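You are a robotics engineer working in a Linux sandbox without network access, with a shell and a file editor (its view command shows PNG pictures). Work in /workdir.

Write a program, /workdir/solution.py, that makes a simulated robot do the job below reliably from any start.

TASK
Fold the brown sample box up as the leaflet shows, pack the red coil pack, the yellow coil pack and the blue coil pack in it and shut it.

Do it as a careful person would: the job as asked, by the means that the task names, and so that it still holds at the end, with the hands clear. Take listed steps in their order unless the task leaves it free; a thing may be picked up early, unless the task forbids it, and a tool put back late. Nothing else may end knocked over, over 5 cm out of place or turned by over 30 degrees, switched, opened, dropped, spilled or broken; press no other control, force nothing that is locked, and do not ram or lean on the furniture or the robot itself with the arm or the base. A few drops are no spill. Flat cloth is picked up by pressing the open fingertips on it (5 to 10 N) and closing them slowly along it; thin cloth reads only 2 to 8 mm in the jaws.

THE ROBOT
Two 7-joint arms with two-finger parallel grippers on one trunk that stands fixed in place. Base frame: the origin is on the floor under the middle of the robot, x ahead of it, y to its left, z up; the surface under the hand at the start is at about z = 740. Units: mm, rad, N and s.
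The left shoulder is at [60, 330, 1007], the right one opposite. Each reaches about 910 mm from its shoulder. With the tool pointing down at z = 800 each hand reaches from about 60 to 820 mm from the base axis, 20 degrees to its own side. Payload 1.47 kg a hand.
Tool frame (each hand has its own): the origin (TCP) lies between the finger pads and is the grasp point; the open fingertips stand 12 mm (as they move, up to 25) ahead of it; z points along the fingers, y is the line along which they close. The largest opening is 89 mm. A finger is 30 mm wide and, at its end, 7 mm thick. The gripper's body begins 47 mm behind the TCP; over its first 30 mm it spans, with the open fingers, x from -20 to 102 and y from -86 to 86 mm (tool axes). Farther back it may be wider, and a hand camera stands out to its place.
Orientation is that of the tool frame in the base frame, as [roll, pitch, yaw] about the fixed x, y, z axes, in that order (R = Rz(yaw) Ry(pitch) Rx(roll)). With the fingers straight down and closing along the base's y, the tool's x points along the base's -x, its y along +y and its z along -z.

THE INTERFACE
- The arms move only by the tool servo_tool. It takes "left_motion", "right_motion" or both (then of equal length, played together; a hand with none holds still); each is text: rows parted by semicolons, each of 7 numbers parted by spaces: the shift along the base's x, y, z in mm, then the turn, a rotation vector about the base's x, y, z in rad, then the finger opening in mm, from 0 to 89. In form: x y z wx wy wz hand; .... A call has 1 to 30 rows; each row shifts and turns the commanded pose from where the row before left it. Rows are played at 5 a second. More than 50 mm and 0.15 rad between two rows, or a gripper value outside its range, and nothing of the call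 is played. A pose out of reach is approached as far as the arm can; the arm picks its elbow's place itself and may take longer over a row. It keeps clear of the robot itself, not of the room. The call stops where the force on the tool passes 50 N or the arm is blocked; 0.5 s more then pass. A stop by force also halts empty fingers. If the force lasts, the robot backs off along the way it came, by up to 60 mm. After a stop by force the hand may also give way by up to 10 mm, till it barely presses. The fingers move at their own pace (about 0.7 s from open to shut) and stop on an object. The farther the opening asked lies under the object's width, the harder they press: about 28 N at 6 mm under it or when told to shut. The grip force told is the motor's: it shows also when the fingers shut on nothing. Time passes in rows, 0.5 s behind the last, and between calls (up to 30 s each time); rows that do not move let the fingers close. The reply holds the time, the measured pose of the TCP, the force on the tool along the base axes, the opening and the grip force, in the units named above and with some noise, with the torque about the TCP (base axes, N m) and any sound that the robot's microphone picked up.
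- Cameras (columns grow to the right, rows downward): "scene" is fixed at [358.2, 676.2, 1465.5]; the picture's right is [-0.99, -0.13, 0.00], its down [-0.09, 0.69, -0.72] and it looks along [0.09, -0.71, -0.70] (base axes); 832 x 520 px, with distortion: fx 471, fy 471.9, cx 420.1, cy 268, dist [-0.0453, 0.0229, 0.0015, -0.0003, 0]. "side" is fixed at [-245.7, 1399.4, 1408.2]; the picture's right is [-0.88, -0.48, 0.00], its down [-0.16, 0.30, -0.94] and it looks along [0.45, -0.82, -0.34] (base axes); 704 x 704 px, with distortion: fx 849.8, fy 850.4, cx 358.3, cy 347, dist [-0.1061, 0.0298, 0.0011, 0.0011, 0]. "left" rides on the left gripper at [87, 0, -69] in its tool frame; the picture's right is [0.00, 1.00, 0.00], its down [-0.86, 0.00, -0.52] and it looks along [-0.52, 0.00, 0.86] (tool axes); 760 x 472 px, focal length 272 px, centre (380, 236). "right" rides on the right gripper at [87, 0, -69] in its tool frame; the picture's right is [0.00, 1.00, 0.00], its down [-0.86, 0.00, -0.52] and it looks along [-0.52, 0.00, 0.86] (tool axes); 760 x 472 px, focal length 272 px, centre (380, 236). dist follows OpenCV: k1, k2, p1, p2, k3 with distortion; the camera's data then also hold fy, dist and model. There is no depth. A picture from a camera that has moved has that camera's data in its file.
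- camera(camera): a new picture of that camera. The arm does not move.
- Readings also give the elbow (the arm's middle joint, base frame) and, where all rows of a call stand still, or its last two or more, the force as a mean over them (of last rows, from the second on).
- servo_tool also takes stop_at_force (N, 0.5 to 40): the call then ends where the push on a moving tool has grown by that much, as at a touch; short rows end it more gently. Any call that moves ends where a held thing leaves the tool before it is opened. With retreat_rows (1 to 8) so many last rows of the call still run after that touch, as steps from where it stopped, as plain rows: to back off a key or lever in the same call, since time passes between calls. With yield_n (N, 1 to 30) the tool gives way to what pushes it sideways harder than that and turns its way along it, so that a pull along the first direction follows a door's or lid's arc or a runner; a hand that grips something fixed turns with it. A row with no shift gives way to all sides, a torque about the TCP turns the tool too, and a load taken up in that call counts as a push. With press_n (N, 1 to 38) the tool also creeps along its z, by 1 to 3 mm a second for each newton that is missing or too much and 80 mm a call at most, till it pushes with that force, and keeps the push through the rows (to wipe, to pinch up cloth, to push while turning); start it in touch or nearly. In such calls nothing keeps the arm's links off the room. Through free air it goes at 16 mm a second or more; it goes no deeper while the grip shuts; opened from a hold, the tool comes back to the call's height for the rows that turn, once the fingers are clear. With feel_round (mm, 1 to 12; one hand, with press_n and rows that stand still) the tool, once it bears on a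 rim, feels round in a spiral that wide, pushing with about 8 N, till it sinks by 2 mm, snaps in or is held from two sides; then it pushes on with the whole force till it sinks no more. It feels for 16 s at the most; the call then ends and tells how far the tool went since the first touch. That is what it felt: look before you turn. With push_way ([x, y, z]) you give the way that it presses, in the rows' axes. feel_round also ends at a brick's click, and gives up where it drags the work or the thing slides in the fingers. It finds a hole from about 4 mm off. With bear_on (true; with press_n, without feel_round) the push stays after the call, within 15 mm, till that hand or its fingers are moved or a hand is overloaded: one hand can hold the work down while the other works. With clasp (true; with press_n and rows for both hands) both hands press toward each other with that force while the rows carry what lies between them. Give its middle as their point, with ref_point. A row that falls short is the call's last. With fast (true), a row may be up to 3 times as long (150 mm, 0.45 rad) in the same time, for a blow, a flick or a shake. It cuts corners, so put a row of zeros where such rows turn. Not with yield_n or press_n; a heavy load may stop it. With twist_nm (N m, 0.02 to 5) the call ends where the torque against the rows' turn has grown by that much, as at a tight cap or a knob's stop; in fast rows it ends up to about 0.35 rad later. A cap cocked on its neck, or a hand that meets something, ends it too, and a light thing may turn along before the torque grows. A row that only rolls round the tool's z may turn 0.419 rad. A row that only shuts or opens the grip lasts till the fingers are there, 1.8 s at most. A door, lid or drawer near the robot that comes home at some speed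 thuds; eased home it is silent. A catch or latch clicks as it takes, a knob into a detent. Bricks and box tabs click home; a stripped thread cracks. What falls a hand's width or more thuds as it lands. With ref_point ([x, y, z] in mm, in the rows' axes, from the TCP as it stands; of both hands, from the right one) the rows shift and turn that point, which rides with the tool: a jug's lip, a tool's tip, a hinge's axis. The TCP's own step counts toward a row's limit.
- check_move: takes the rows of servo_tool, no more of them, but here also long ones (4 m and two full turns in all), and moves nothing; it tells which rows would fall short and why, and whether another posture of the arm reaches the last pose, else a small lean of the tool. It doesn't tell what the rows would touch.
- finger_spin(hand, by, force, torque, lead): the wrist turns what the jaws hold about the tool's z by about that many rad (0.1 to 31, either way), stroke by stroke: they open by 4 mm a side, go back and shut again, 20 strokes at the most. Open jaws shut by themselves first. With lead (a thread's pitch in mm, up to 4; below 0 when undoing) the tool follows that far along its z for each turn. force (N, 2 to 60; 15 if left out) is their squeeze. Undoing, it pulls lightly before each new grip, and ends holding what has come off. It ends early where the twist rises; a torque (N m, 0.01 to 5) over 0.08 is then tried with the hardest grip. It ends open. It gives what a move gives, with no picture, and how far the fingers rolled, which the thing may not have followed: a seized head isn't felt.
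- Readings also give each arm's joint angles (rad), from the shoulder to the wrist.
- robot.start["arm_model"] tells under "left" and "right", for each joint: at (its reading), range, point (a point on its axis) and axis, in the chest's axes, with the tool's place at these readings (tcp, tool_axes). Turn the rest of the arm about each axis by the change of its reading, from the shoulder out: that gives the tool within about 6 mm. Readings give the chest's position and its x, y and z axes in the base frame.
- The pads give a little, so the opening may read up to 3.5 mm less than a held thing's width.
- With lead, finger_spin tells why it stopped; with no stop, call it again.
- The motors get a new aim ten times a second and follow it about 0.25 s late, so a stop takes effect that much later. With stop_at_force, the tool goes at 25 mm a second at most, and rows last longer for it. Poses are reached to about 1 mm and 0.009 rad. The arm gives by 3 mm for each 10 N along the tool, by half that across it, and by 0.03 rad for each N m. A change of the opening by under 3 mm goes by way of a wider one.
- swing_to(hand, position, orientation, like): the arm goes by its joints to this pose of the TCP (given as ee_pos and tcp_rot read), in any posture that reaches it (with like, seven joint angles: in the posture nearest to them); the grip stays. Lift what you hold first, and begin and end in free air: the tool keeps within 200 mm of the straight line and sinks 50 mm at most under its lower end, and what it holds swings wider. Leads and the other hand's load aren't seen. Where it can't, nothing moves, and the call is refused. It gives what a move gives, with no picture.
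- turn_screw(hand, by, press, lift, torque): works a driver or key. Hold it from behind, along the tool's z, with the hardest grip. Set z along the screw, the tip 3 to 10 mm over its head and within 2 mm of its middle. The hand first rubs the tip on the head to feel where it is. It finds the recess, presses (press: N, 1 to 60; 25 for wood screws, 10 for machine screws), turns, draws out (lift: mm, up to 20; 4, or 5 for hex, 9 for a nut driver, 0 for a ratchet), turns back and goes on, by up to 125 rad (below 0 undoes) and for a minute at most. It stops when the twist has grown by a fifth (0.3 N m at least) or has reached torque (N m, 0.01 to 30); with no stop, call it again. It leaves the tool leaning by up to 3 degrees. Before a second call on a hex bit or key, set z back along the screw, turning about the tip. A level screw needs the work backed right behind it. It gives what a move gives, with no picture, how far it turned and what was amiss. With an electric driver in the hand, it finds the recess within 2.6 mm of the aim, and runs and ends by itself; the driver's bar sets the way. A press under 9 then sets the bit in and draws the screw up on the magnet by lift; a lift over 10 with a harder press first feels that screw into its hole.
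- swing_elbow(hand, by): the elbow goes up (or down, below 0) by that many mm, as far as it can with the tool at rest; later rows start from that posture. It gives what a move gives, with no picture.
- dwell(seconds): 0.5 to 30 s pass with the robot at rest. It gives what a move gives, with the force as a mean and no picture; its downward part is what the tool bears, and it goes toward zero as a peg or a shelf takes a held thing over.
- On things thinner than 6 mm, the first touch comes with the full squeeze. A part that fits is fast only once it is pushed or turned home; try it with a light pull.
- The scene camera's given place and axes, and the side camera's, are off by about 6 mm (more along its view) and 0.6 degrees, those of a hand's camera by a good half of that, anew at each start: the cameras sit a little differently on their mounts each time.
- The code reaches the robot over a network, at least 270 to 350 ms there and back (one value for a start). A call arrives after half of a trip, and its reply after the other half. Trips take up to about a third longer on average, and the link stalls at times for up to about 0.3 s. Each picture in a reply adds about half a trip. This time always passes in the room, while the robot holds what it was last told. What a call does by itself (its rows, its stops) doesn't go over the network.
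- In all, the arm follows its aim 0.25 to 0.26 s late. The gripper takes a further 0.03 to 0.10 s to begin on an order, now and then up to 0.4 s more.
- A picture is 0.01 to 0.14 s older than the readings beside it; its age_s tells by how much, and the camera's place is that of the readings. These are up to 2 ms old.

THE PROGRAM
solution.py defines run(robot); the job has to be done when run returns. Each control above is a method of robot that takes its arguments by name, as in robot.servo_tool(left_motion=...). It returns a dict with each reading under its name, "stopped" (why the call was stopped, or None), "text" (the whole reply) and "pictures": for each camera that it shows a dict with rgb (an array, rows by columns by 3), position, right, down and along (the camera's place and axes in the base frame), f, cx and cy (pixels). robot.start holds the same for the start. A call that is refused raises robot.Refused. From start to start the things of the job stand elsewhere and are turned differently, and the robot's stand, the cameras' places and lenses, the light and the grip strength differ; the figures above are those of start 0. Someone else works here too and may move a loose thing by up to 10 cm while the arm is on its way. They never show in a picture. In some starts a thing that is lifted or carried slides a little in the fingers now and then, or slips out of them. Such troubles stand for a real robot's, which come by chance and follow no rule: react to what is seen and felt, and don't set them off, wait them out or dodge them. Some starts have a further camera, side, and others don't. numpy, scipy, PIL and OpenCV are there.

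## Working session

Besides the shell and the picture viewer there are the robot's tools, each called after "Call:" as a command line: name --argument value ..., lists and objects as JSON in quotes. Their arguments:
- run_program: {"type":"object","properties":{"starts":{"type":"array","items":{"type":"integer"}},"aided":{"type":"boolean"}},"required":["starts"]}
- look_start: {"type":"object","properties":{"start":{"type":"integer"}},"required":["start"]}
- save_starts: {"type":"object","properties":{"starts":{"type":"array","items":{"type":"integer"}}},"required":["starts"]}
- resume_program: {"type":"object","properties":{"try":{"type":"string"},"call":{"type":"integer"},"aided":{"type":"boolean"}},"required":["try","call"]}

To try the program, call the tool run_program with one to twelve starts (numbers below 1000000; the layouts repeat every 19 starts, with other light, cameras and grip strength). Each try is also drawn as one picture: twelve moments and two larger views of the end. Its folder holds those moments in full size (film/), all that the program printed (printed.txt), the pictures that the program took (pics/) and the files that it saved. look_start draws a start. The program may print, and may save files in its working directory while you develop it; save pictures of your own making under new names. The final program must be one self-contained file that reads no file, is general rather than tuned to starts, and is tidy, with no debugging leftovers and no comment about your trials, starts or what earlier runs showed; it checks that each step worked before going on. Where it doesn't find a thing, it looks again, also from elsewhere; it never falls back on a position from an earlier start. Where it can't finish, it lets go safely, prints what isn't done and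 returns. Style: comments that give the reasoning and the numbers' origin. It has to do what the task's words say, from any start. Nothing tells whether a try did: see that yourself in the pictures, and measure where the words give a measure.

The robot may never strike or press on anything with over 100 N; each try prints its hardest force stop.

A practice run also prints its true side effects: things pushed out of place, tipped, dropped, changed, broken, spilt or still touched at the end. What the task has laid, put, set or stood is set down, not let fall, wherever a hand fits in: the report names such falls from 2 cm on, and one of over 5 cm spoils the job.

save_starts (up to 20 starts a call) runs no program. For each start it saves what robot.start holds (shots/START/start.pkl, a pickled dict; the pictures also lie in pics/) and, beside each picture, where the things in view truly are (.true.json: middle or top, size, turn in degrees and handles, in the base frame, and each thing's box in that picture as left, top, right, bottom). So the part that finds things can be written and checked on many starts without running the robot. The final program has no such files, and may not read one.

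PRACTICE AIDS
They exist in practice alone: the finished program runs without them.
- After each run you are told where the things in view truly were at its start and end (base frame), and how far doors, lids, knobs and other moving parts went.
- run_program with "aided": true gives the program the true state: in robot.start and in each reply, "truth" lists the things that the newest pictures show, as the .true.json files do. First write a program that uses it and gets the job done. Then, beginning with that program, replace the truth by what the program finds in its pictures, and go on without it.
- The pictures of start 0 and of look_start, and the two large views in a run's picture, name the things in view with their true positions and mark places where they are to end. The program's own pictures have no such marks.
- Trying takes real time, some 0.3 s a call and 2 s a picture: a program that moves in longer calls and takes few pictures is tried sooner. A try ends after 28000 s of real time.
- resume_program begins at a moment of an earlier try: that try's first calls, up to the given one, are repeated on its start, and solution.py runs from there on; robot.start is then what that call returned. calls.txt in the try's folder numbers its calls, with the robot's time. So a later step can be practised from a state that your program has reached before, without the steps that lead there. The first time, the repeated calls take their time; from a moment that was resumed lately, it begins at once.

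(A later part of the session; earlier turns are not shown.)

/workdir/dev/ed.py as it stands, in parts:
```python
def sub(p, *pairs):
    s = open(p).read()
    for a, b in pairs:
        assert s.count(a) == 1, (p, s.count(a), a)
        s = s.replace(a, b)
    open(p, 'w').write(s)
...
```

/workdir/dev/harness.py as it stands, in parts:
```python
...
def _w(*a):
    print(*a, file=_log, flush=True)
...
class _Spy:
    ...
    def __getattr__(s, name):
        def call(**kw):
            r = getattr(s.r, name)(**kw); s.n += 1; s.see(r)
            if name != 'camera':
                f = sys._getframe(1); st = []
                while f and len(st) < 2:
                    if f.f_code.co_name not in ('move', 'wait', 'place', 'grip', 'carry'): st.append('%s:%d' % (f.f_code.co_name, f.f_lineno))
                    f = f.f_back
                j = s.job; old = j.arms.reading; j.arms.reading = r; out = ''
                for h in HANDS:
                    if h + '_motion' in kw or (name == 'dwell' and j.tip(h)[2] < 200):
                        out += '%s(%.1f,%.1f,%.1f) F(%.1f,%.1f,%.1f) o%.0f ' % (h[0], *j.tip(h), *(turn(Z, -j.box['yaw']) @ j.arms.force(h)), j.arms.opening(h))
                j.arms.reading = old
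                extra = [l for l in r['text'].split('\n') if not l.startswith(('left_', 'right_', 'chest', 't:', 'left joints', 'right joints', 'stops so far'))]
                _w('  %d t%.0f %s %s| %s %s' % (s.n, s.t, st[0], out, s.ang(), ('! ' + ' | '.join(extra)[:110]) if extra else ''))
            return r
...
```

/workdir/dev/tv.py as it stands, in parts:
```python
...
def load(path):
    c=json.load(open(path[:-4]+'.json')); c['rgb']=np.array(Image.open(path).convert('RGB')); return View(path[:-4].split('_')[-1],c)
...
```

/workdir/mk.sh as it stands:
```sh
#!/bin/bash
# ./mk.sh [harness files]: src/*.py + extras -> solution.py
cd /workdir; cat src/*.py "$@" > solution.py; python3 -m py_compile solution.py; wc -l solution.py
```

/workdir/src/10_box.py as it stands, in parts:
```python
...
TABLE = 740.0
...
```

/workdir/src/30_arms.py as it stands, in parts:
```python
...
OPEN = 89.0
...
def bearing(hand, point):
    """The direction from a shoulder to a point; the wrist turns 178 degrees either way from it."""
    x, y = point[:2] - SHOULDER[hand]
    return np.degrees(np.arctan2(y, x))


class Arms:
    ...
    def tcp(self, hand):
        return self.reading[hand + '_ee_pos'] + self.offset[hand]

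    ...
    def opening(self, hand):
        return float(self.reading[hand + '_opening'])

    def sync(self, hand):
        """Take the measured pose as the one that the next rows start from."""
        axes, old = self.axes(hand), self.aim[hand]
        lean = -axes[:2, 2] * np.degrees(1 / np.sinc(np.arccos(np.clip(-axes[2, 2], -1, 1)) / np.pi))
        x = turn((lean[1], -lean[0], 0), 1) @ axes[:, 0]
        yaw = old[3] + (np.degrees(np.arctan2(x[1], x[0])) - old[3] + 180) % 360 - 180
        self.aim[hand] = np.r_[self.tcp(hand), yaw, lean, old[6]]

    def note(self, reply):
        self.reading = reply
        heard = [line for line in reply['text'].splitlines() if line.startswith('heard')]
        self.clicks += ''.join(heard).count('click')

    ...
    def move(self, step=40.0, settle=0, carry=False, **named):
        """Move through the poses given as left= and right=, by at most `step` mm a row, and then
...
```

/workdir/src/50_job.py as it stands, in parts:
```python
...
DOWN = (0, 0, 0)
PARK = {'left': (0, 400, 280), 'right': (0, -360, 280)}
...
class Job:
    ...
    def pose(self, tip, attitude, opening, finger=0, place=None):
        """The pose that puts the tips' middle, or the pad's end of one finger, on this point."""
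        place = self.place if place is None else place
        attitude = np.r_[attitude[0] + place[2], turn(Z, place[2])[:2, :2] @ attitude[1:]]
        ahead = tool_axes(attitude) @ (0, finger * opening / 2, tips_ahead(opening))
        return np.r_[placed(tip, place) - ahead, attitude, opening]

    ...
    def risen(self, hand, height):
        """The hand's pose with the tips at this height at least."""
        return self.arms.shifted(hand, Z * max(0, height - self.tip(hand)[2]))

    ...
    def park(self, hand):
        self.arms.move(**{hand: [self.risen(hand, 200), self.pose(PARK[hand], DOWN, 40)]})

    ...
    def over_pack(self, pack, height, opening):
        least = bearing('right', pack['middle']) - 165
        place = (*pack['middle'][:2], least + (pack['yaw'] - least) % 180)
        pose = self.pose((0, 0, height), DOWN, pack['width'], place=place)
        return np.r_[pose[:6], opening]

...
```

```bash
cd /workdir && cat src/20_vision.py
```

```text
# ---------------------------------------------------------------------------------------------
# Seeing. Shapes are compared as shadows: what they hide of the table, seen from the camera.

CELL = 3.0                                    # mm a cell, in maps of the table
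MAP_X, MAP_Y = np.arange(0, 1050, CELL), np.arange(-750, 900, CELL)
MAP_POINTS = np.stack(np.broadcast_arrays(MAP_X[None], MAP_Y[:, None], TABLE), -1)
# A camera's errors: turn (degrees) and shift (mm) on its mount, with the spreads that the robot's
# description gives; how far edges seem to swell (pixels); and its arm's offset in x and y (mm).
CAMERA_SPREAD = {'scene': np.array([0.6] * 3 + [6.0] * 3 + [0.7, 0.1, 0.1]),
                 **{hand: np.array([0.35] * 3 + [3.5] * 3 + [0.7, 1.0, 1.0]) for hand in HANDS}}


def is_table(rgb):
    r, g, b = np.moveaxis(rgb, -1, 0)
    return (g - r > 0.25 * (g + r) + 4) & (b < 1.4 * g)


def is_card(rgb):
    r, g, b = np.moveaxis(rgb, -1, 0)
    return (r > 0.95 * g) & (r < 2 * g) & (r - b > 0.12 * (r + b) + 7)


def cells(points):
    """Column and row in a map of the table."""
    return (points[..., :2] - (MAP_X[0], MAP_Y[0])) / CELL


def read_map(values, points):
    column, row = np.moveaxis(np.round(cells(points)).astype(int), -1, 0)
    return values[np.clip(row, 0, len(MAP_Y) - 1), np.clip(column, 0, len(MAP_X) - 1)]


def painted(shapes):
    """A map that is 1 within any of these convex sets of points."""
    mask = np.zeros(MAP_POINTS.shape[:2], np.uint8)
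    for points in shapes:
        hull = cv2.convexHull(np.round(cells(points) * 16).astype(np.int32))
        cv2.fillConvexPoly(mask, hull, 1, shift=4)
    return mask


class View:
    """One picture and the camera that took it."""

    def __init__(self, camera, picture):
        self.camera = camera
        self.rgb = cv2.GaussianBlur(np.asarray(picture['rgb'], np.float32), (0, 0), 0.6)
        if camera in HANDS:
            self.rgb[int(0.86 * len(self.rgb)):] = 0          # the gripper's own body
        self.position = np.array(picture['position'], float)
        self.axes = np.array([picture[key] for key in ('right', 'down', 'along')], float)
        self.focal = np.array([picture['f'], picture.get('fy', picture['f'])])
        self.centre = np.array([picture['cx'], picture['cy']])
        self.dist = np.array(picture.get('dist', np.zeros(5)), float)

    def mounted(self, state):
        """The camera's true place and axes."""
        error = state[self.camera]
        return (self.position + error[3:6] @ self.axes + (*error[7:], 0),
                cv2.Rodrigues(np.radians(error[:3]))[0] @ self.axes)

    def pixels(self, state, points):
        position, axes = self.mounted(state)
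        p = (points - position) @ axes.T
        depth = np.maximum(p[..., 2], 1.0)
        x, y = np.clip(p[..., 0] / depth, -3, 3), np.clip(p[..., 1] / depth, -3, 3)
        k1, k2, p1, p2, k3 = self.dist
        r2 = x * x + y * y
        radial = 1 + r2 * (k1 + r2 * (k2 + r2 * k3))
        bent = np.stack([x * radial + 2 * p1 * x * y + p2 * (r2 + 2 * x * x),
                         y * radial + 2 * p2 * x * y + p1 * (r2 + 2 * y * y)], -1)
        return np.where(p[..., 2:] > 1, bent * self.focal + self.centre, -1e4)

    def colours(self, pixels):
        """Colours at a 2-D array of pixels; black, which is no class, outside the picture."""
        return cv2.remap(self.rgb, pixels.astype(np.float32), None, cv2.INTER_LINEAR)

    def shadow(self, state, points):
        position, _ = self.mounted(state)
        height = position[2] - TABLE
        drop = np.maximum(position[2] - points[..., 2:], 0.1 * height)
        flat = position + (points - position) * height / drop
        flat[..., 2] = TABLE
        return flat

    def on_table(self, state, pixels):
        """The points of the table that lie behind these pixels."""
        position, axes = self.mounted(state)
        rays = cv2.undistortPoints(((pixels - self.centre) / self.focal)[:, None], np.eye(3), self.dist)
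        rays = np.c_[rays[:, 0], np.ones(len(pixels))] @ axes
        return position + rays * (position[2] - TABLE) / np.maximum(-rays[:, 2:], 0.05)

    def table_map(self, state):
        """The picture as if painted on the table."""
        return self.colours(self.pixels(state, MAP_POINTS))


def silhouette(state, view):
    """Points along the box's outline against the table: their panels, their places on the flat
    blank, and their pixels with the outward direction there."""
    rims, parts = [], []
    for k, corners in enumerate(box_corners(state)):
        flat = view.shadow(state, corners)
        first = cv2.convexHull(flat[:, :2].astype(np.float32), returnPoints=False)[:, 0]
        second = np.roll(first, -1)
        along = flat[second] - flat[first]
        along /= np.linalg.norm(along, axis=1, keepdims=True) + 1e-9
        outward = np.cross(along, Z)
        rims.append((outward, (outward * flat[first]).sum(1)))
        for i, j, a, n in zip(first, second, along, outward):
            count = int(np.linalg.norm(corners[j] - corners[i]) / 4)
            if count:
                share = (np.arange(count)[:, None] + 0.5) / count
                parts.append((np.full(count, k),
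                              CORNERS[k][i] + share * (CORNERS[k][j] - CORNERS[k][i]),
                              corners[i] + share * (corners[j] - corners[i]),
                              np.tile(a, (count, 1)), np.tile(n, (count, 1))))
    panel, local, points, along, outward = map(np.concatenate, zip(*parts))
    flat = view.shadow(state, points)
    # Only edges with 4 mm of table beside them count, which leaves out creases and slits.
    probes = flat + outward * np.array([0.2, 2.0, 4.0])[:, None, None]
    free = ~np.any([(probes @ normals.T < offsets).all(-1) for normals, offsets in rims], (0, 1))
    free &= read_map(state['table'], probes[-1]) > 0
    pixel = view.pixels(state, flat)
    tangent = view.pixels(state, flat + along) - pixel
    normal = tangent[:, ::-1] * (1, -1) / (np.linalg.norm(tangent, axis=1, keepdims=True) + 1e-9)
    normal *= np.sign(((view.pixels(state, flat + outward) - pixel) * normal).sum(1))[:, None]
    free &= ((pixel > 4) & (pixel < np.array(view.rgb.shape[1::-1]) - 5)).all(1)
    return panel[free], local[free], pixel[free], normal[free]


def edge_marks(state, view, reach):
    """The silhouette's points for which card meets table within `reach` pixels, and where."""
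    panel, local, pixel, normal = silhouette(state, view)
    if not len(panel):
        return panel, local, pixel, normal
    steps = np.arange(-reach - 3, reach + 3.1, 0.5)
    rgb = view.colours(pixel[:, None] + steps[:, None] * normal[:, None])
    green = rgb[..., 1] - rgb[..., 0]
    slope = green[:, 2:] - green[:, :-2]
    middle = slope[:, 5:-5]
    peak = (middle >= slope[:, 4:-6]) & (middle >= slope[:, 6:-4])
    strength = middle * (peak & is_card(rgb[:, :-12]) & is_table(rgb[:, 12:]))
    strength = strength / (1 + np.abs(steps[6:-6]) / reach)
    rows, best = np.arange(len(panel)), strength.argmax(1)
    a, b, c = (slope[rows, best + 5 + d] for d in (-1, 0, 1))
    offset = steps[best + 6] + 0.25 * (c - a) / np.maximum(2 * b - a - c, 1e-3)
    found = strength[rows, best] > 3
    return panel[found], local[found], (pixel + offset[:, None] * normal)[found], normal[found]


def misses(state, views, marks):
    """How many pixels the model's outline lies outside each marked edge."""
    frames = panel_frames(state)
    R, t = (np.array([frames[name][i] for name in PANELS]) for i in (0, 1))
    result = []
    for view, (panel, local, pixel, normal) in zip(views, marks):
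        points = np.einsum('nij,nj->ni', R[panel], local) + t[panel]
        result.append(((view.pixels(state, points) - pixel) * normal).sum(1) + state[view.camera][6])
    return np.concatenate(result)


def fit(state, views, spreads, reaches=(10, 5, 2.5)):
    """Fit the entries named in `spreads`, each tied to its old value by that much."""
    old = np.hstack([state[key] for key in spreads])
    scale = np.hstack(list(spreads.values()))
    ends = np.cumsum([np.size(spread) for spread in spreads.values()])

    def changed(p):
        parts = np.split(old + p * scale, ends[:-1])
        return {**state, **{key: v if len(v) > 1 else v[0] for key, v in zip(spreads, parts)}}

    p = np.zeros(len(old))
    for reach in reaches:
        marks = [edge_marks(changed(p), view, reach) for view in views]
        for _ in range(3):
            miss = misses(changed(p), views, marks)
            slopes = np.array([misses(changed(p + d), views, marks) - miss
                               for d in np.eye(len(p)) * 0.01]) / 0.01
            # Cauchy weights, so that an edge of something else counts for little.
            weighted = slopes / (1 + (miss / (0.25 * reach)) ** 2)
            p -= np.linalg.solve(weighted @ slopes.T + np.eye(len(p)), weighted @ miss + p)
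    return changed(p)


def agreement(state, views, panels=PANELS):
    """Counts of outline points of these panels that the pictures confirm and contradict."""
    chosen = [k for k, name in enumerate(PANELS) if name in panels]
    confirmed = contradicted = 0
    for view in views:
        panel, _, pixel, normal = silhouette(state, view)
        own = np.isin(panel, chosen)
        if own.any():
            rgb = view.colours(pixel[own, None] + np.array([[-2.5], [2.5]]) * normal[own, None])
            card, table = is_card(rgb), is_table(rgb)
            confirmed += (card[:, 0] & table[:, 1]).sum()
            contradicted += (table[:, 0] | card[:, 1]).sum()
    return int(confirmed), int(contradicted)


def evidence(state, view):
    """A map that speaks for the box where it is positive and against it where negative.

    Table that shows rules the box out, while other things than the box may be brown."""
    rgb = view.table_map(state)
    return ((0.5 * is_card(rgb) - is_table(rgb)) * state['table']).astype(np.float32)


def shade(state, view):
    return painted([view.shadow(state, corners) for corners in box_corners(state)])


def scan(state, views, choices):
    """Of these sets of angles, the one that suits the pictures best; the old one if none is better."""
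    maps = [evidence(state, view) for view in views]

    def score(choice):
        return (sum((shade({**state, **choice}, view) * m).sum() for view, m in zip(views, maps))
                - 0.1 * sum(abs(angle - state[name]) for name, angle in choice.items()))

    return {**state, **max([{}, *choices], key=score)}


def search(state, views, yaws, radius):
    """The place within `radius` where the box as it is folded suits the pictures best."""
    maps = [evidence(state, view) for view in views]
    shifts = np.arange(-int(radius / CELL), int(radius / CELL) + 1)
    best, found = -np.inf, state
    for yaw in yaws:
        score = 0
        for view, m in zip(views, maps):
            # Card must lie just inside the outline and table just outside it.
            inside = shade({**state, 'yaw': yaw}, view)
            band = np.ones((9, 9), np.uint8)
            pattern = 2.0 * inside - cv2.dilate(inside, band) - cv2.erode(inside, band)
            left, top, width, height = cv2.boundingRect(cv2.dilate(inside, band))
            around = np.pad(m, shifts[-1])[top:top + height + 2 * shifts[-1],
                                           left:left + width + 2 * shifts[-1]]
            pattern = pattern[top:top + height, left:left + width].astype(np.float32)
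            score = score + cv2.matchTemplate(around, pattern, cv2.TM_CCORR)
        row, column = np.unravel_index(score.argmax(), score.shape)
        if score[row, column] > best:
            best = score[row, column]
            found = {**state, 'yaw': yaw, 'x': state['x'] + shifts[column] * CELL,
                     'y': state['y'] + shifts[row] * CELL}
    return found


def first_guess():
    """A flat blank in the middle of an endless table, and cameras as they are given."""
    return {'x': 450.0, 'y': 100.0, 'yaw': 0.0, **dict.fromkeys(PANELS, 0.0),
            **{camera: np.zeros(9) for camera in CAMERA_SPREAD},
            'table': np.ones(MAP_POINTS.shape[:2], np.uint8)}


def room_map(free):
    """The distance to the nearest place that is not free; below zero within such places."""
    free = free.astype(np.uint8)
    return CELL * (cv2.distanceTransform(free, cv2.DIST_L2, 3)
                   - cv2.distanceTransform(1 - free, cv2.DIST_L2, 3))


PACK_LENGTH, PACK_WIDTH, PACK_HEIGHT = 110.0, 34.0, 22.0
BOARD = 6.0                                   # thickness of the board that the packs lie on
PACK_COLOURS = {
    'red': lambda r, g, b: (r > 1.9 * g + 8) & (g < 1.5 * b + 8),
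    'yellow': lambda r, g, b: (b < 0.5 * g - 5) & (g > 0.7 * r) & (g < 1.1 * r),
    'blue': lambda r, g, b: (b > 1.45 * g + 4) & (b > 1.7 * r),
}


def find_pack(state, view, colour):
    """The pack of this colour, or None. Its colour runs all round its white label, so the
    coloured pixels' convex hull is its shadow; a block is fitted to that."""
    mask = PACK_COLOURS[colour](*np.moveaxis(view.rgb, -1, 0)).astype(np.uint8)
    mask = cv2.morphologyEx(mask, cv2.MORPH_OPEN, np.ones((2, 2), np.uint8))
    if len(rows) < 30:
        return None
    points = view.on_table(state, np.c_[columns, rows] - 0.5)
    label = cv2.connectedComponents(mask)[1][rows, columns] * read_map(state['table'], points)
    sizes = np.bincount(label, minlength=2)
    sizes[0] = 0
    if sizes.max() < 30:
        return None
    near = np.linalg.norm(points - points[label == sizes.argmax()].mean(0), axis=1) < PACK_LENGTH
    points = points[near & (sizes[label] > 0.01 * sizes.max())]
    angles = np.arange(0, 360, 10)
    ways = np.array([cos(angles), sin(angles), 0 * angles])
    extent = (points @ ways).max(0)

    def misfit(p, width, height):
        block = np.array([(a * PACK_LENGTH / 2, b * width / 2, TABLE + BOARD / 2 + c * height)
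                          for a in (-1, 1) for b in (-1, 1) for c in (0, 1)])
        block = block @ turn(Z, p[2]).T + (p[0], p[1], 0)
        return (view.shadow(state, block) @ ways).max(0) - extent

    across = angles[np.argmin(extent + np.roll(extent, len(angles) // 2))]
    start = [*points.mean(0)[:2], across + 90]
    flat, on_edge = (least_squares(misfit, start, loss='soft_l1', args=size)
                     for size in ((PACK_WIDTH, PACK_HEIGHT), (PACK_HEIGHT, PACK_WIDTH)))
    result, width = (on_edge, PACK_HEIGHT) if on_edge.cost < 0.5 * flat.cost else (flat, PACK_WIDTH)
    # What shows round the pack tells whether it lies on the table, in the box or on the board.
    rim = points[(points @ ways).argmax(0)] + 4 * ways.T
    around = view.colours(view.pixels(state, rim)[None])
    base = 0.0 if is_table(around).mean() > 0.7 else CARD if is_card(around).mean() > 0.5 else BOARD
    return {'middle': np.r_[result.x[:2], TABLE], 'yaw': result.x[2], 'base': base, 'width': width,
            'misfit': np.sqrt(np.mean(result.fun ** 2))}
```

```bash
cd /workdir && ls runs/031_start9 | head -30; head -c 1500 runs/031_start9/calls.txt; echo; grep -n "out of reach" runs/031_start9/log.txt | head; ls runs/031_start9/pics | head -5; cat runs/031_start9/pics/$(ls runs/031_start9/pics | grep json | tail -1) | head -c 1200; python3 - <<'E'
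import pickle,glob
p=sorted(glob.glob('/workdir/shots/*/start.pkl'))[0]
s=pickle.load(open(p,'rb'))
print(s['arm_model'])
print([k for k in s])
E
```

```text
box_020.pkl
box_023.pkl
box_035.pkl
box_039.pkl
box_045.pkl
box_055.pkl
box_064.pkl
box_066.pkl
box_077.pkl
box_088.pkl
box_096.pkl
box_103.pkl
box_111.pkl
box_117.pkl
box_123.pkl
box_132.pkl
box_143.pkl
box_152.pkl
box_187.pkl
box_195.pkl
box_203.pkl
box_210.pkl
box_218.pkl
box_224.pkl
box_238.pkl
box_244.pkl
box_250.pkl
box_261.pkl
box_270.pkl
box_272.pkl
1 9.5 s servo_tool
2 12.3 s servo_tool
3 12.6 s camera
4 13.1 s camera
5 15.6 s servo_tool
6 15.9 s camera
7 16.4 s camera
8 20.4 s servo_tool
9 20.8 s camera
10 21.2 s camera
11 23.7 s servo_tool
12 24.0 s camera
13 24.5 s camera
14 28.5 s servo_tool
15 28.8 s camera
16 29.4 s camera
17 32.0 s servo_tool
18 32.3 s camera
19 32.8 s camera
20 33.3 s camera
21 45.2 s servo_tool
22 45.6 s camera
23 46.1 s camera
24 48.7 s servo_tool
25 50.1 s servo_tool
26 51.5 s servo_tool
27 53.8 s servo_tool
28 55.8 s servo_tool
29 57.4 s servo_tool
30 59.0 s servo_tool
31 65.2 s servo_tool
32 66.4 s servo_tool
33 68.5 s servo_tool
34 68.8 s camera
35 69.3 s camera
36 72.1 s servo_tool
37 75.2 s servo_tool
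38 75.5 s camera
39 76.0 s camera
40 78.2 s servo_tool
41 81.2 s servo_tool
42 83.0 s servo_tool
43 84.6 s servo_tool
44 86.2 s servo_tool
45 86.6 s camera
46 89.5 s servo_tool
47 91.9 s servo_tool
48 93.3 s servo_tool
49 95.5 s servo_tool
50 97.1 s servo_tool
51 99.2 s servo_tool
52 102.2 s servo_tool
53 104.0 s servo_tool
54 106.2 s servo_tool
55 106.5 s camera
56 108.5 s servo_tool
57 110.3 s servo_tool
58 111.7 s servo_tool
59 117.0 s servo_tool
60 124.8 s dwell
61 126.8 s servo_tool
62 129.2 s servo_tool
63 131.4 s servo_tool
64 131.7 s camera
65 134.2 s servo_tool
66 134.5 s camera
67 137.2 s servo_tool
68 139.6 s servo_tool
69 141.0 s servo_tool
70 142.5 s servo_tool
71 144.7 s servo_tool
72 146.3 s servo_tool
73 148.3 s servo_tool
74 151.3 s servo_tool
75 154.0 s servo_tool
76 156.4
342:  362 t760 put_in:1294 r(24.1,-53.0,84.3) F(-0.4,0.5,-0.1) o34 | bw=35 fw=89 iw=92 lbe=85 lfe=90 ls=90 lf=66 rbe=85 rfe=90 rs=89 wt=87 ! right hand out of reach, approached as far as the arm can: row 17 (row 17: joint 1 at its end (1 is at the sho
344:  365 t763 put_in:1297 r(23.7,-52.4,83.9) F(0.9,-1.2,-0.4) o34 | bw=35 fw=89 iw=92 lbe=85 lfe=90 ls=90 lf=66 rbe=85 rfe=90 rs=89 wt=87 ! right hand out of reach, approached as far as the arm can: row 1 (row 1: joint 1 at its end (1 is at the shoul
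345:  366 t766 put_in:1299 r(25.2,-50.2,76.0) F(0.8,0.3,-0.5) o34 | bw=35 fw=89 iw=92 lbe=85 lfe=90 ls=90 lf=66 rbe=85 rfe=90 rs=89 wt=87 ! right hand out of reach, approached as far as the arm can: row 6 (row 6: joint 1 at its end (1 is at the shoul
346:  367 t766 put_in:1302 r(24.7,-49.5,75.8) F(-0.6,-0.1,0.1) o34 | bw=35 fw=89 iw=92 lbe=85 lfe=90 ls=90 lf=66 rbe=85 rfe=90 rs=89 wt=87 ! right hand out of reach, approached as far as the arm can: row 1 (row 1: joint 1 at its end (1 is at the shoul
351:  371 t774 let_go:874 r(26.1,-51.1,103.7) F(-0.3,0.6,-0.7) o46 | bw=35 fw=89 iw=92 lbe=85 lfe=90 ls=90 rbe=85 rfe=90 rlw=84 rs=89 wt=87 ! right hand out of reach, approached as far as the arm can: row 3 (row 3: joint 1 at its end (1 is at the shoul
353:  373 t777 park:860 r(27.4,-52.5,116.2) F(0.3,-0.2,-0.4) o46 | bw=35 fw=89 iw=92 lbe=85 lfe=90 ls=90 lf=66 rbe=85 rfe=90 rs=89 wt=87 ! right hand out of reach, approached as far as the arm can: row 1 (row 1: joint 1 at its end (1 is at the shoul
354:  374 t778 seek_pack:1240 r(28.0,-53.1,127.7) F(-0.3,0.2,-0.2) o40 | bw=35 fw=89 iw=92 lbe=85 lfe=90 ls=90 lf=66 rbe=85 rfe=90 rs=89 wt=87 ! right hand out of reach, approached as far as the arm can: row 1 (row 1: joint 1 at its end (1 is at the shoul
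357:  377 t781 pick:1263 r(28.0,-53.0,133.1) F(0.7,-0.4,0.1) o70 | bw=35 fw=89 iw=92 lbe=85 lfe=90 ls=90 lf=66 rbe=85 rfe=90 rs=89 wt=87 ! right hand out of reach, approached as far as the arm can: row 2 (row 2: joint 1 at its end (1 is at the shoul
359:  379 t783 pick:1263 r(27.1,-52.1,133.2) F(-0.3,0.1,-0.2) o70 | bw=35 fw=89 iw=92 lbe=85 lfe=90 ls=90 lf=66 rbe=85 rfe=90 rs=89 wt=87 ! right hand out of reach, approached as far as the arm can: row 2 (row 2: joint 1 at its end (1 is at the shoul
361:  381 t784 pick:1263 r(27.0,-52.3,132.5) F(-0.1,-0.3,-0.6) o70 | bw=35 fw=89 iw=92 lbe=85 lfe=90 ls=90 lf=66 rbe=85 rfe=90 rs=89 wt=87 ! right hand out of reach, approached as far as the arm can: row 2 (row 2: joint 1 at its end (1 is at the shoul
000_left.json
000_left.png
000_right.json
000_right.png
000_scene.json
{"position": [528.6, 22.7, 992.1], "right": [-0.8987, -0.438, -0.0231], "down": [-0.3805, 0.7525, 0.5375], "along": [-0.218, 0.4918, -0.8429], "f": 272.3, "cx": 380.0, "cy": 236.0, "age_s": 0.124}{'left': {'at': [0.70459, -0.13614, 0.01484, 1.85843, 0.00192, 1.41913, -2.42217], 'range': [[-3.05433, 3.05433], [-2.02458, 2.05949], [-3.05433, 3.05433], [-0.05236, 3.15905], [-3.05433, 3.05433], [-1.65806, 3.10669], [-3.05433, 3.05433]], 'point': [[60.0, 330.0, 0.0], [60.0, 330.0, 0.0], [29.7, 355.7, 290.3], [68.8, 321.5, 297.4], [332.3, 90.6, 322.3], [332.3, 90.6, 322.3], [389.5, 40.6, 225.3]], 'axis': [[0.0, 0.0, -1.0], [0.6478, 0.7618, 0.0], [0.1034, -0.0879, -0.9908], [0.6589, 0.7523, 0.002], [-0.7438, 0.6511, 0.151], [0.6586, 0.7525, 0.0001], [-0.0001, 0.0, 1.0]], 'slides': [False, False, False, False, False, False, False], 'tcp': [389.5, 40.6, 75.5], 'tool_axes': [[-1.0, -0.0003, -0.0001], [-0.0003, 1.0, 0.0], [0.0001, 0.0, -1.0]]}, 'right': {'at': [-1.24442, -0.46356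, 0.76672, 2.15042, 0.32428, 1.34792, 2.53369], 'range': [[-3.05433, 3.05433], [-2.02458, 2.05949], [-3.05433, 3.05433], [-0.05236, 3.15905], [-3.05433, 3.05433], [-1.65806, 3.10669], [-3.05433, 3.05433]], 'point': [[60.0, -330.0, 0.0], [60.0, -330.0, 0.0], [18.0, -205.9, 262.1], [63.3, -226.2, 279.0], [365.1, -405.8, 275.1], [365.1, -405.8, 275.1], [427.6, -449.2, 178.2]], 'axis': [[0.0, 0.0, 1.0], [0.9472, 0.3206, 0.0], [-0.1434, 0.4236, 0.8944], [0.4832, 0.8187, -0.3102], [0.8011, -0.5564, -0.2205], [0.5706, 0.8213, 0.0005], [0.0007, 0.0001, -1.0]], 'slides': [False, False, False, False, False, False, False], 'tcp': [427.7, -449.2, 28.4], 'tool_axes': [[-1.0, -0.0008, -0.0007], [-0.0008, 1.0, 0.0001], [0.0007, 0.0001, -1.0]]}}
['stopped', 'text', 't', 'left_ee_pos', 'left_tcp_rot', 'left_contact_force', 'left_torque', 'left_opening', 'left_grasp_force', 'left_joint angles', 'left_elbow', 'right_ee_pos', 'right_tcp_rot', 'right_contact_force', 'right_torque', 'right_opening', 'right_grasp_force', 'right_joint angles', 'right_elbow', 'chest position', 'chest axes', 'pictures', 'arm_model']
```

```bash
cd /workdir && cat dev/ed.py && cat dev/e9.py && cat dev/sum.py && sed -n 300,345p runs/031_start9/log.txt | cut -c1-150
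```

```text
def sub(p, *pairs):
    s = open(p).read()
    for a, b in pairs:
        assert s.count(a) == 1, (p, s.count(a), a)
        s = s.replace(a, b)
    open(p, 'w').write(s)
def between(p, a, b):
    s = open(p).read(); i = s.index(a); return s[i:s.index(b, i)]

def _edge():
    a, b, c = (_T[k]['now'] for k in ('front wall', 'wall top', 'inner wall'))
    return 1.5 + 48 * sin(a) + 7 * sin(a + b) + 45.6 * sin(a + b + c) - 1.5 * cos(a + b + c), (a, b, c)
def _run(robot):
    job = Job(robot); job.survey(); job.hold_floor(60); job.inspect('right', SEE_FRONT, 'front wall')
    _w([k for k in _T])
    A = job.arms; hand = 'right'; crease, out, length = FRONT_V * Y, -Y, FRONT_V - INNER_END
    finger = finger_toward(0, out); inward = [float(c) for c in job.way(-out)]
    def rep(tag):
        t = job.tip(hand, finger); z, ang = _edge(); f = turn(Z, -job.box['yaw']) @ A.force(hand)
        _w('X %s tip v%.1f z%.1f edge %.1f slip %.1f ang %.1f %.1f %.1f F %.1f %.1f' % (tag, t[1], t[2], z, t[2] - z, *ang, f[1], f[2]))
    def arc(h):
        return job.way(Z * h - out * h * h / 180)
    for press, lean, step, stages in ((10, 3, 1.7, (3, 6, 10, 14, 18, 22, 26)), (16, 3, 1.7, (3, 6, 10, 14, 18, 22, 26)), (10, 3, 1.7, (24,)), (16, 3, 1.7, (24,)), (22, 3, 1.7, (24,)),
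                              (10, 3, 6, (24,)), (16, 3, 6, (24,)), (16, 0, 3, (24,)), (16, -4, 3, (24,))):
        _w('X ==', press, lean, step)
        def beside(gap, height):
            return job.pose(crease + out * (length + gap) + Z * height, (0, *(lean * out[:2])), OPEN, finger)
        A.move(right=beside(8, 40)); A.place(right=beside(5, 12))
        A.move(step=3, settle=2, right=beside(5, -0.6))
        A.move(settle=3, press_n=5, push_way=inward, right=beside(1, -0.6)); rep('touch')
        old = 0
        for h in stages:
            A.move(press_n=press, push_way=inward, right=[A.shifted(hand, arc(x) - arc(old)) for x in np.linspace(old, h, 1 + max(1, round((h - old) / step)))[1:]]); old = h; rep(h)
            if _edge()[0] < 0.5 * h - 2: break
        else:
            A.move(settle=14, press_n=press, push_way=inward, right=A.shifted(hand)); rep('3s')
        A.move(step=15, settle=2, right=beside(14, max(12, job.tip(hand, finger)[2]))); A.sync(hand)
        job.inspect('right', SEE_FRONT, 'front wall'); rep('after')
    job.let_go()
# python3 dev/sum.py RUNPREFIX : near-failures of each try
import sys,glob,re
for d in sorted(glob.glob('/workdir/runs/'+sys.argv[1]+'*')):
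    L=open(d+'/log.txt').read().split('\n'); print('==',d.split('/')[-1],[l for l in L if l.startswith('END')])
    meas=[]; worst=[]; big=[]
    for l in L:
        if l.startswith(('FAILED','Traceback','LOOK FAILED')): print('  ',l[:150])
        m=re.match(r'LOOK (\d+) t\d+ (\w+) \((.*?)\) \((\d+), (\d+)\) (err u(\S+) v(\S+) yaw\S+)? ?(.*?) ?\| ?(.*)',l)
        if m:
            tr=dict(x.split('=') for x in m[10].split()); a={'rw':'rlw','lw':'llw','flap':'lf'}
            for x in m[9].split():
                k,v=x.split('='); t=tr.get(a.get(k,k))
                if abs(float(v))>3 or t: meas.append('%s%.0f%s'%(k,float(v),'(%s)'%t if t and abs(float(t)-float(v))>3 else ''))
            if int(m[5])>0.2*int(m[4]) or int(m[4])<90 or (m[7] and max(abs(float(m[7])),abs(float(m[8])))>2.6): worst.append('%s%s:%s/%s,%s,%s'%(m[1],m[2],m[4],m[5],m[7],m[8]))
        m=re.match(r'  (\d+) t\d+ (\w+):\d+ (.*)',l)
        if m:
            if '! ' in l and not re.search('changed by as much|heard: click|pressed|bears|press',l): big.append('%s %s %s'%(m[1],m[2],l.split('! ')[1][:70]))
            F=[sum(float(x)**2 for x in f.split(','))**.5 for f in re.findall(r'F\((.*?)\)',l)]
            if F and max(F)>38: big.append('%s %s F%.0f'%(m[1],m[2],max(F)))
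    print('   ',' '.join(meas)); print('    weak looks:',' '.join(worst))
    for b in big: print('    ',b)
  318 t671 park:860 r(-2.1,-360.9,275.1) F(0.7,0.7,0.0) o40 | fw=89 iw=92 lbe=85 lfe=90 llw=88 lf=66 rfe=90 rlw=84 wt=87 
  319 t673 lay_tray_down:1220 l(-0.3,150.5,280.3) F(0.0,0.0,-0.4) o40 | fw=89 iw=92 lbe=85 lfe=90 llw=88 ls=90 rbe=85 rfe=90 rlw=84 rs=89 wt=87 
  320 t675 approach:766 l(-0.7,24.6,212.0) F(-0.2,0.6,0.5) o40 | bw=36 fw=89 iw=92 lbe=85 lfe=90 llw=88 ls=90 rbe=85 rfe=90 rs=89 wt=87 
LOOK 322 t675 lr (459.8 152.4 0.6) (180, 2) err u0.1 v0.2 yaw-0.4 floor=36.3 | bw=36 fw=89 iw=92 lbe=85 lfe=90 llw=88 ls=90 rbe=85 rfe=90 rs=89 wt=87
  323 t680 pinch_wall:848 l(-0.1,-18.5,155.7) F(0.7,-0.4,-0.2) o40 | bw=36 fw=89 iw=92 lbe=85 lfe=90 ls=90 rbe=85 rfe=90 rs=89 wt=87 
  324 t682 pinch_wall:849 l(-0.9,-41.9,121.4) F(-0.6,-0.2,0.4) o40 | bw=36 fw=89 iw=92 lbe=85 lfe=90 ls=90 rbe=85 rfe=90 rs=89 wt=87 
  325 t684 pinch_wall:851 l(-0.8,-41.5,121.4) F(-0.6,0.0,-0.2) o10 | bw=36 fw=90 iw=93 lbe=85 lfe=90 ls=90 lid=-1 rbe=85 rfe=90 rs=89 wt=87 
  326 t688 lay_tray_down:1223 l(0.0,-88.1,19.4) F(-0.9,0.9,1.8) o10 | bw=35 fw=90 iw=93 lbe=85 lfe=90 ls=90 rbe=85 rfe=90 rs=89 wt=87 
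  327 t690 release_wall:856 l(-0.3,-87.3,19.3) F(-0.2,-0.8,0.2) o39 | bw=35 fw=89 iw=92 lbe=85 lfe=90 ls=90 rbe=85 rfe=90 rs=89 wt=87 
  328 t692 release_wall:857 l(-0.9,-86.7,109.8) F(-0.1,-0.6,-0.1) o39 | bw=35 fw=89 iw=92 lbe=85 lfe=90 ls=90 rbe=85 rfe=90 rs=89 wt=87 
  329 t695 lay_tray_down:1226 l(0.5,99.7,300.1) F(0.6,-0.1,0.2) o39 | bw=35 lbe=85 llw=88 ls=90 lid=-1 lf=66 rbe=85 rlw=84 rs=89 wt=87 
LOOK 331 t695 lr (461.0 154.6 0.5) (438, 1) err u0.0 v1.6 yaw0.5 floor=0.2 bw=33.6 | bw=35 lbe=85 llw=88 ls=90 lid=-1 lf=66 rbe=85 rlw=84 rs=89 wt=87
  332 t702 park:860 l(-1.2,399.3,280.7) F(1.0,0.7,-0.4) o39 | bw=35 fw=89 iw=92 lfe=90 llw=88 lid=-1 lf=66 rfe=90 rlw=84 wt=87 
  333 t705 seek_pack:1240 r(13.3,-435.4,273.5) F(-0.8,0.6,-0.8) o89 | bw=35 fw=89 lbe=85 llw=88 lid=-1 lf=66 rbe=85 rfe=90 rlw=84 wt=87 
PACK 334 right red (562 -98 218) local [  98. -253.] base 6 w34 m2.3 ([562.0, -100.0, 757.0], -143.0, 0)
PACK 335 scene red (561 -95 210) local [  97. -250.] base 3 w34 m10.8 ([562.0, -100.0, 757.0], -143.0, 0)
  336 t710 pick:1263 r(96.3,-255.1,120.8) F(-0.3,-0.6,-0.4) o70 | fw=89 iw=92 lfe=90 llw=88 lid=-1 lf=66 rfe=90 rlw=84 rs=89 wt=87 
PACK 337 right red (561 -100 217) local [  98. -255.] base 6 w34 m0.7 ([562.0, -100.0, 757.0], -143.0, 0)
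  338 t712 pick:1273 r(94.4,-258.6,36.3) F(0.2,-0.2,0.3) o46 | fw=89 iw=92 lfe=90 llw=88 lid=-1 lf=66 rfe=90 rlw=84 rs=89 wt=87 
  339 t713 pick:1273 r(98.8,-254.7,43.2) F(0.2,-0.8,-0.7) o46 | fw=89 iw=92 lfe=90 llw=88 lid=-1 lf=66 rfe=90 rlw=84 rs=89 wt=87 
  340 t715 pick:1273 r(97.9,-254.7,42.0) F(-0.6,0.5,0.1) o46 | fw=89 iw=92 lfe=90 llw=88 lid=-1 lf=66 rfe=90 rlw=84 rs=89 wt=87 
  341 t717 pick:1275 r(98.0,-254.6,19.9) F(0.8,0.5,0.4) o46 | fw=89 iw=92 lfe=90 llw=88 lid=-1 lf=66 rfe=90 rlw=84 rs=89 wt=87 
  342 t719 pick:1277 r(98.1,-254.6,19.0) F(0.5,-0.4,0.2) o34 | fw=89 iw=92 lfe=90 llw=88 lid=-1 lf=66 rfe=90 rlw=84 rs=89 wt=87 
  343 t724 put_in:1294 r(47.8,6.2,84.0) F(0.9,-0.1,-0.9) o34 | bw=35 fw=89 iw=92 lbe=85 lfe=90 ls=90 rbe=85 rfe=90 rlw=84 rs=89 wt=87 
LOOK 345 t724 lr (461.4 154.8 0.6) (329, 3) err u0.7 v2.1 yaw0.6  | bw=35 fw=89 iw=92 lbe=85 lfe=90 ls=90 rbe=85 rfe=90 rlw=84 rs=89 wt=87
  346 t728 put_in:1297 r(48.2,5.8,67.8) F(1.6,0.4,-0.8) o34 | bw=35 fw=89 iw=92 lbe=85 lfe=90 ls=90 rbe=85 rfe=90 rlw=84 rs=89 wt=87 
  347 t732 put_in:1299 r(48.1,5.4,16.0) F(0.2,-0.1,1.1) o34 | bw=35 fw=89 iw=92 lbe=85 lfe=90 ls=90 rbe=85 rfe=90 rlw=84 rs=89 wt=87 ! stopped in row 
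  348 t734 put_in:1305 r(48.0,5.4,16.7) F(-0.3,0.6,-0.2) o41 | bw=35 fw=89 iw=92 lbe=85 lfe=90 ls=90 rbe=85 rfe=90 rlw=84 rs=89 wt=87 
  349 t735 put_in:1306 r(47.2,5.7,69.5) F(-0.4,-0.2,0.2) o41 | bw=35 fw=89 iw=92 lbe=85 lfe=90 ls=90 rbe=85 rfe=90 rlw=84 rs=89 wt=87 
  350 t737 pack:1313 r(-0.5,9.2,150.1) F(-0.7,-0.3,-0.4) o88 | bw=35 fw=89 iw=92 lbe=85 lfe=90 ls=90 lf=66 rbe=85 rfe=90 rs=89 wt=87 
LOOK 351 t737 r (461.4 155.1 0.5) (136, 0) err u0.5 v2.2 yaw0.5  | bw=35 fw=89 iw=92 lbe=85 lfe=90 ls=90 lf=66 rbe=85 rfe=90 rs=89 wt=87
PACK 351 right red (509 163 91) local [48.  8.] base 3 w34 m1.2 ([509.0, 161.0, 754.0], 91.0, 0)
  352 t743 seek_pack:1240 r(13.4,-436.0,280.4) F(-0.7,-0.2,-0.7) o88 | bw=35 fw=89 lbe=85 llw=88 lid=-1 lf=66 rbe=85 rfe=90 rlw=84 wt=87 
PACK 353 right yellow (600 -152 212) local [ 136. -309.] base 6 w34 m2.2 ([600.0, -154.0, 757.0], -148.0, 0)
PACK 354 scene yellow (598 -153 210) local [ 133. -309.] base 3 w34 m12.0 ([600.0, -154.0, 757.0], -148.0, 0)
  355 t747 pick:1263 r(134.5,-309.5,127.7) F(-0.1,0.5,0.4) o70 | fw=89 iw=92 lfe=90 llw=88 lid=-1 lf=66 rfe=90 rlw=84 rs=89 wt=87 
PACK 356 right yellow (599 -154 212) local [ 135. -311.] base 6 w34 m0.6 ([600.0, -154.0, 757.0], -148.0, 0)
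  357 t749 pick:1273 r(133.6,-310.0,43.0) F(0.1,-0.5,0.2) o46 | fw=89 iw=92 lfe=90 llw=88 lid=-1 lf=66 rfe=90 rlw=84 rs=89 wt=87 
  358 t751 pick:1273 r(135.4,-310.7,42.5) F(-0.3,-0.7,-0.2) o46 | fw=89 iw=92 lfe=90 llw=88 lid=-1 lf=66 rfe=90 rlw=84 rs=89 wt=87 
  359 t752 pick:1273 r(134.2,-310.8,42.5) F(-0.1,-0.3,0.4) o46 | fw=89 iw=92 lfe=90 llw=88 lid=-1 lf=66 rfe=90 rlw=84 rs=89 wt=87 
  360 t754 pick:1275 r(134.7,-310.8,19.9) F(-0.3,0.3,0.5) o46 | fw=89 iw=92 lfe=90 llw=88 lid=-1 lf=66 rfe=90 rlw=84 rs=89 wt=87 
  361 t756 pick:1277 r(134.7,-310.9,18.7) F(0.8,-0.3,-0.2) o34 | fw=89 iw=92 lfe=90 llw=88 lid=-1 lf=66 rfe=90 rlw=84 rs=89 wt=87 
  362 t760 put_in:1294 r(24.1,-53.0,84.3) F(-0.4,0.5,-0.1) o34 | bw=35 fw=89 iw=92 lbe=85 lfe=90 ls=90 lf=66 rbe=85 rfe=90 rs=89 wt=87 ! right hand ou
LOOK 364 t760 lr (461.7 154.4 0.6) (338, 1) err u0.7 v1.5 yaw0.6  | bw=35 fw=89 iw=92 lbe=85 lfe=90 ls=90 lf=66 rbe=85 rfe=90 rs=89 wt=87
  365 t763 put_in:1297 r(23.7,-52.4,83.9) F(0.9,-1.2,-0.4) o34 | bw=35 fw=89 iw=92 lbe=85 lfe=90 ls=90 lf=66 rbe=85 rfe=90 rs=89 wt=87 ! right hand ou
  366 t766 put_in:1299 r(25.2,-50.2,76.0) F(0.8,0.3,-0.5) o34 | bw=35 fw=89 iw=92 lbe=85 lfe=90 ls=90 lf=66 rbe=85 rfe=90 rs=89 wt=87 ! right hand out
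```

```bash
cd /workdir && python3 - <<'E'
exec(open('dev/ed.py').read())
sub('dev/harness.py', ("""j.arms.opening(h))
""", """j.arms.opening(h)) + 'J[%s] ' % ' '.join('%.0f' % a for a in np.degrees(r[h + '_joint angles']))
"""), ("if h + '_motion' in kw or (name", "if h + '_motion' in kw or kw.get('hand') == h or (name"), ("[:110]) if extra", "[:170]) if extra"))
E
cat > dev/e10.py <<'E'

def _run(robot):
    job = Job(robot); A = job.arms
    job.box.update(x=460.0, y=153.0, yaw=0.0)
    def go(*poses):
        for p in poses: A.move(settle=2, right=p)
    seek = job.pose((0, 0, 280), (0, -22, 0), OPEN, place=(480, -280, 0))
    A.move(left=job.pose(PARK['left'], DOWN, 40))
    for mode in ('plain', 'elbow'):
        _w('X', mode)
        job.park('right')
        for m, yaw in (((562, -100), 217), ((600, -154), 212), ((400, -300), 100)):
            go([job.risen('right', 200), seek])
            if mode == 'elbow':
                A.note(robot.swing_elbow(hand='right', by=200)); _w(A.reading['text'][-300:], A.reading['right_elbow'])
            pack = {'middle': np.r_[m, TABLE], 'yaw': yaw, 'width': 34}
            go(job.over_pack(pack, 120, 70), job.over_pack(pack, 60, 70), job.pose((0, 5, 84), (-90, 0, 0), 34), job.pose((0, 10, 150), (-90, 0, 0), OPEN))
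        go(job.risen('right', 280))
        r = A.reading; b = np.radians(bearing('right', A.tcp('right')))
        like = [b, 0.4, 0, 1.5, 0, 1.2, np.radians(bearing('right', A.tcp('right')) - A.aim['right'][3])]
        _w('like', np.degrees(like))
        A.note(robot.swing_to(hand='right', position=[float(v) for v in r['right_ee_pos']], orientation=[float(v) for v in r['right_tcp_rot']], like=[float(v) for v in like])); _w(A.reading['text'])
        A.sync('right')
E
./mk.sh dev/harness.py dev/e10.py
```

```text
1524 solution.py
```

Call:
run_program --starts '[9]' --aided true

```text
start 9: the program ran to its end; ended at 110 s after 40 calls; force stops 0; side effects: none; picture: runs/032_start9/film.png
truly, at the start (base frame, mm): brown sample box middle [468.0, 164.0, 741.0], turned 15.0 degrees; red coil pack middle [562.0, -100.0, 757.0], turned -143.0 degrees; brown sample box inside top [467.0, 166.0, 743.0], turned 15.0 degrees; yellow coil pack middle [600.0, -154.0, 757.0], turned -148.0 degrees; blue coil pack middle [638.0, -208.0, 757.0], turned -144.0 degrees; brown sample box back wall middle [439.0, 276.0, 741.0], turned to -0.0 degrees (shut 90.0, open 0.0); brown sample box left back ear middle [332.0, 248.0, 741.0], turned to 0.0 degrees (shut 90.0, open 0.0); brown sample box left side middle [360.0, 136.0, 741.0], turned to 0.0 degrees (shut 90.0, open 0.0); brown sample box right back ear middle [546.0, 303.0, 741.0], turned to 0.0 degrees (shut 90.0, open 0.0); sample board middle [600.0, -154.0, 743.0], turned -145.0 degrees; brown sample box right side middle [575.0, 192.0, 741.0], turned to 0.0 degrees (shut 90.0, open 0.0); brown sample box lid middle [411.0, 383.0, 741.0], turned to 0.0 degrees (shut 90.0, open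 0.0); brown sample box inner wall middle [510.0, -1.0, 741.0], turned to 0.0 degrees (shut 90.0, open 0.0); brown sample box front wall middle [497.0, 52.0, 741.0], turned to -0.0 degrees (shut 90.0, open 0.0); brown sample box left lid wing middle [313.0, 361.0, 741.0], turned to 0.0 degrees (shut 90.0, open 0.0); brown sample box left front ear middle [390.0, 23.0, 741.0], turned to -0.0 degrees (shut 90.0, open 0.0)
truly, at the end (base frame, mm): brown sample box middle [468.0, 164.0, 741.0], turned 15.0 degrees; red coil pack middle [562.0, -100.0, 757.0], turned -143.0 degrees; brown sample box inside top [467.0, 166.0, 743.0], turned 15.0 degrees; yellow coil pack middle [600.0, -154.0, 757.0], turned -148.0 degrees; blue coil pack middle [638.0, -208.0, 757.0], turned -144.0 degrees; brown sample box left side middle [360.0, 136.0, 741.0], turned to 0.0 degrees (shut 90.0, open 0.0); brown sample box back wall middle [439.0, 276.0, 741.0], turned to -0.0 degrees (shut 90.0, open 0.0); brown sample box right side middle [575.0, 192.0, 741.0], turned to 0.0 degrees (shut 90.0, open 0.0); brown sample box front wall middle [497.0, 52.0, 741.0], turned to -0.0 degrees (shut 90.0, open 0.0); brown sample box lid flap middle [384.0, 486.0, 741.0], turned to 0.0 degrees (shut 90.0, open 0.0); brown sample box wall top middle [504.0, 26.0, 741.0], turned to -0.0 degrees (shut 90.0, open 0.0); brown sample box left back ear middle [332.0, 248.0, 741.0], turned to 0.0 degrees (shut 90.0, open 0.0); brown sample box left front ear middle [390.0, 23.0, 741.0], turned to -0.0 degrees (shut 90.0, open 0.0); brown sample box right back ear middle [546.0, 303.0, 741.0], turned to 0.0 degrees (shut 90.0, open 0.0); brown sample box right front ear middle [604.0, 78.0, 741.0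], turned to -0.0 degrees (shut 90.0, open 0.0); brown sample box right lid wing middle [507.0, 412.0, 741.0], turned to 0.0 degrees (shut 90.0, open 0.0)
truly, parts that move: brown sample box back wall turns from 90 (shut) to 0 (open) degrees: -0 at the start, -0 to -0 on the way, -0 at the end; brown sample box left back ear turns from 90 (shut) to 0 (open) degrees: 0 at the start, 0 to 0 on the way, 0 at the end; brown sample box left side turns from 90 (shut) to 0 (open) degrees: 0 at the start, 0 to 0 on the way, 0 at the end; brown sample box right back ear turns from 90 (shut) to 0 (open) degrees: 0 at the start, 0 to 0 on the way, 0 at the end; brown sample box right side turns from 90 (shut) to 0 (open) degrees: 0 at the start, 0 to 0 on the way, 0 at the end; brown sample box lid turns from 90 (shut) to 0 (open) degrees: 0 at the start, 0 to 0 on the way, 0 at the end; brown sample box inner wall turns from 90 (shut) to 0 (open) degrees: 0 at the start, 0 to 0 on the way, 0 at the end; brown sample box front wall turns from 90 (shut) to 0 (open) degrees: -0 at the start, -0 to -0 on the way, -0 at the end
t=110
```

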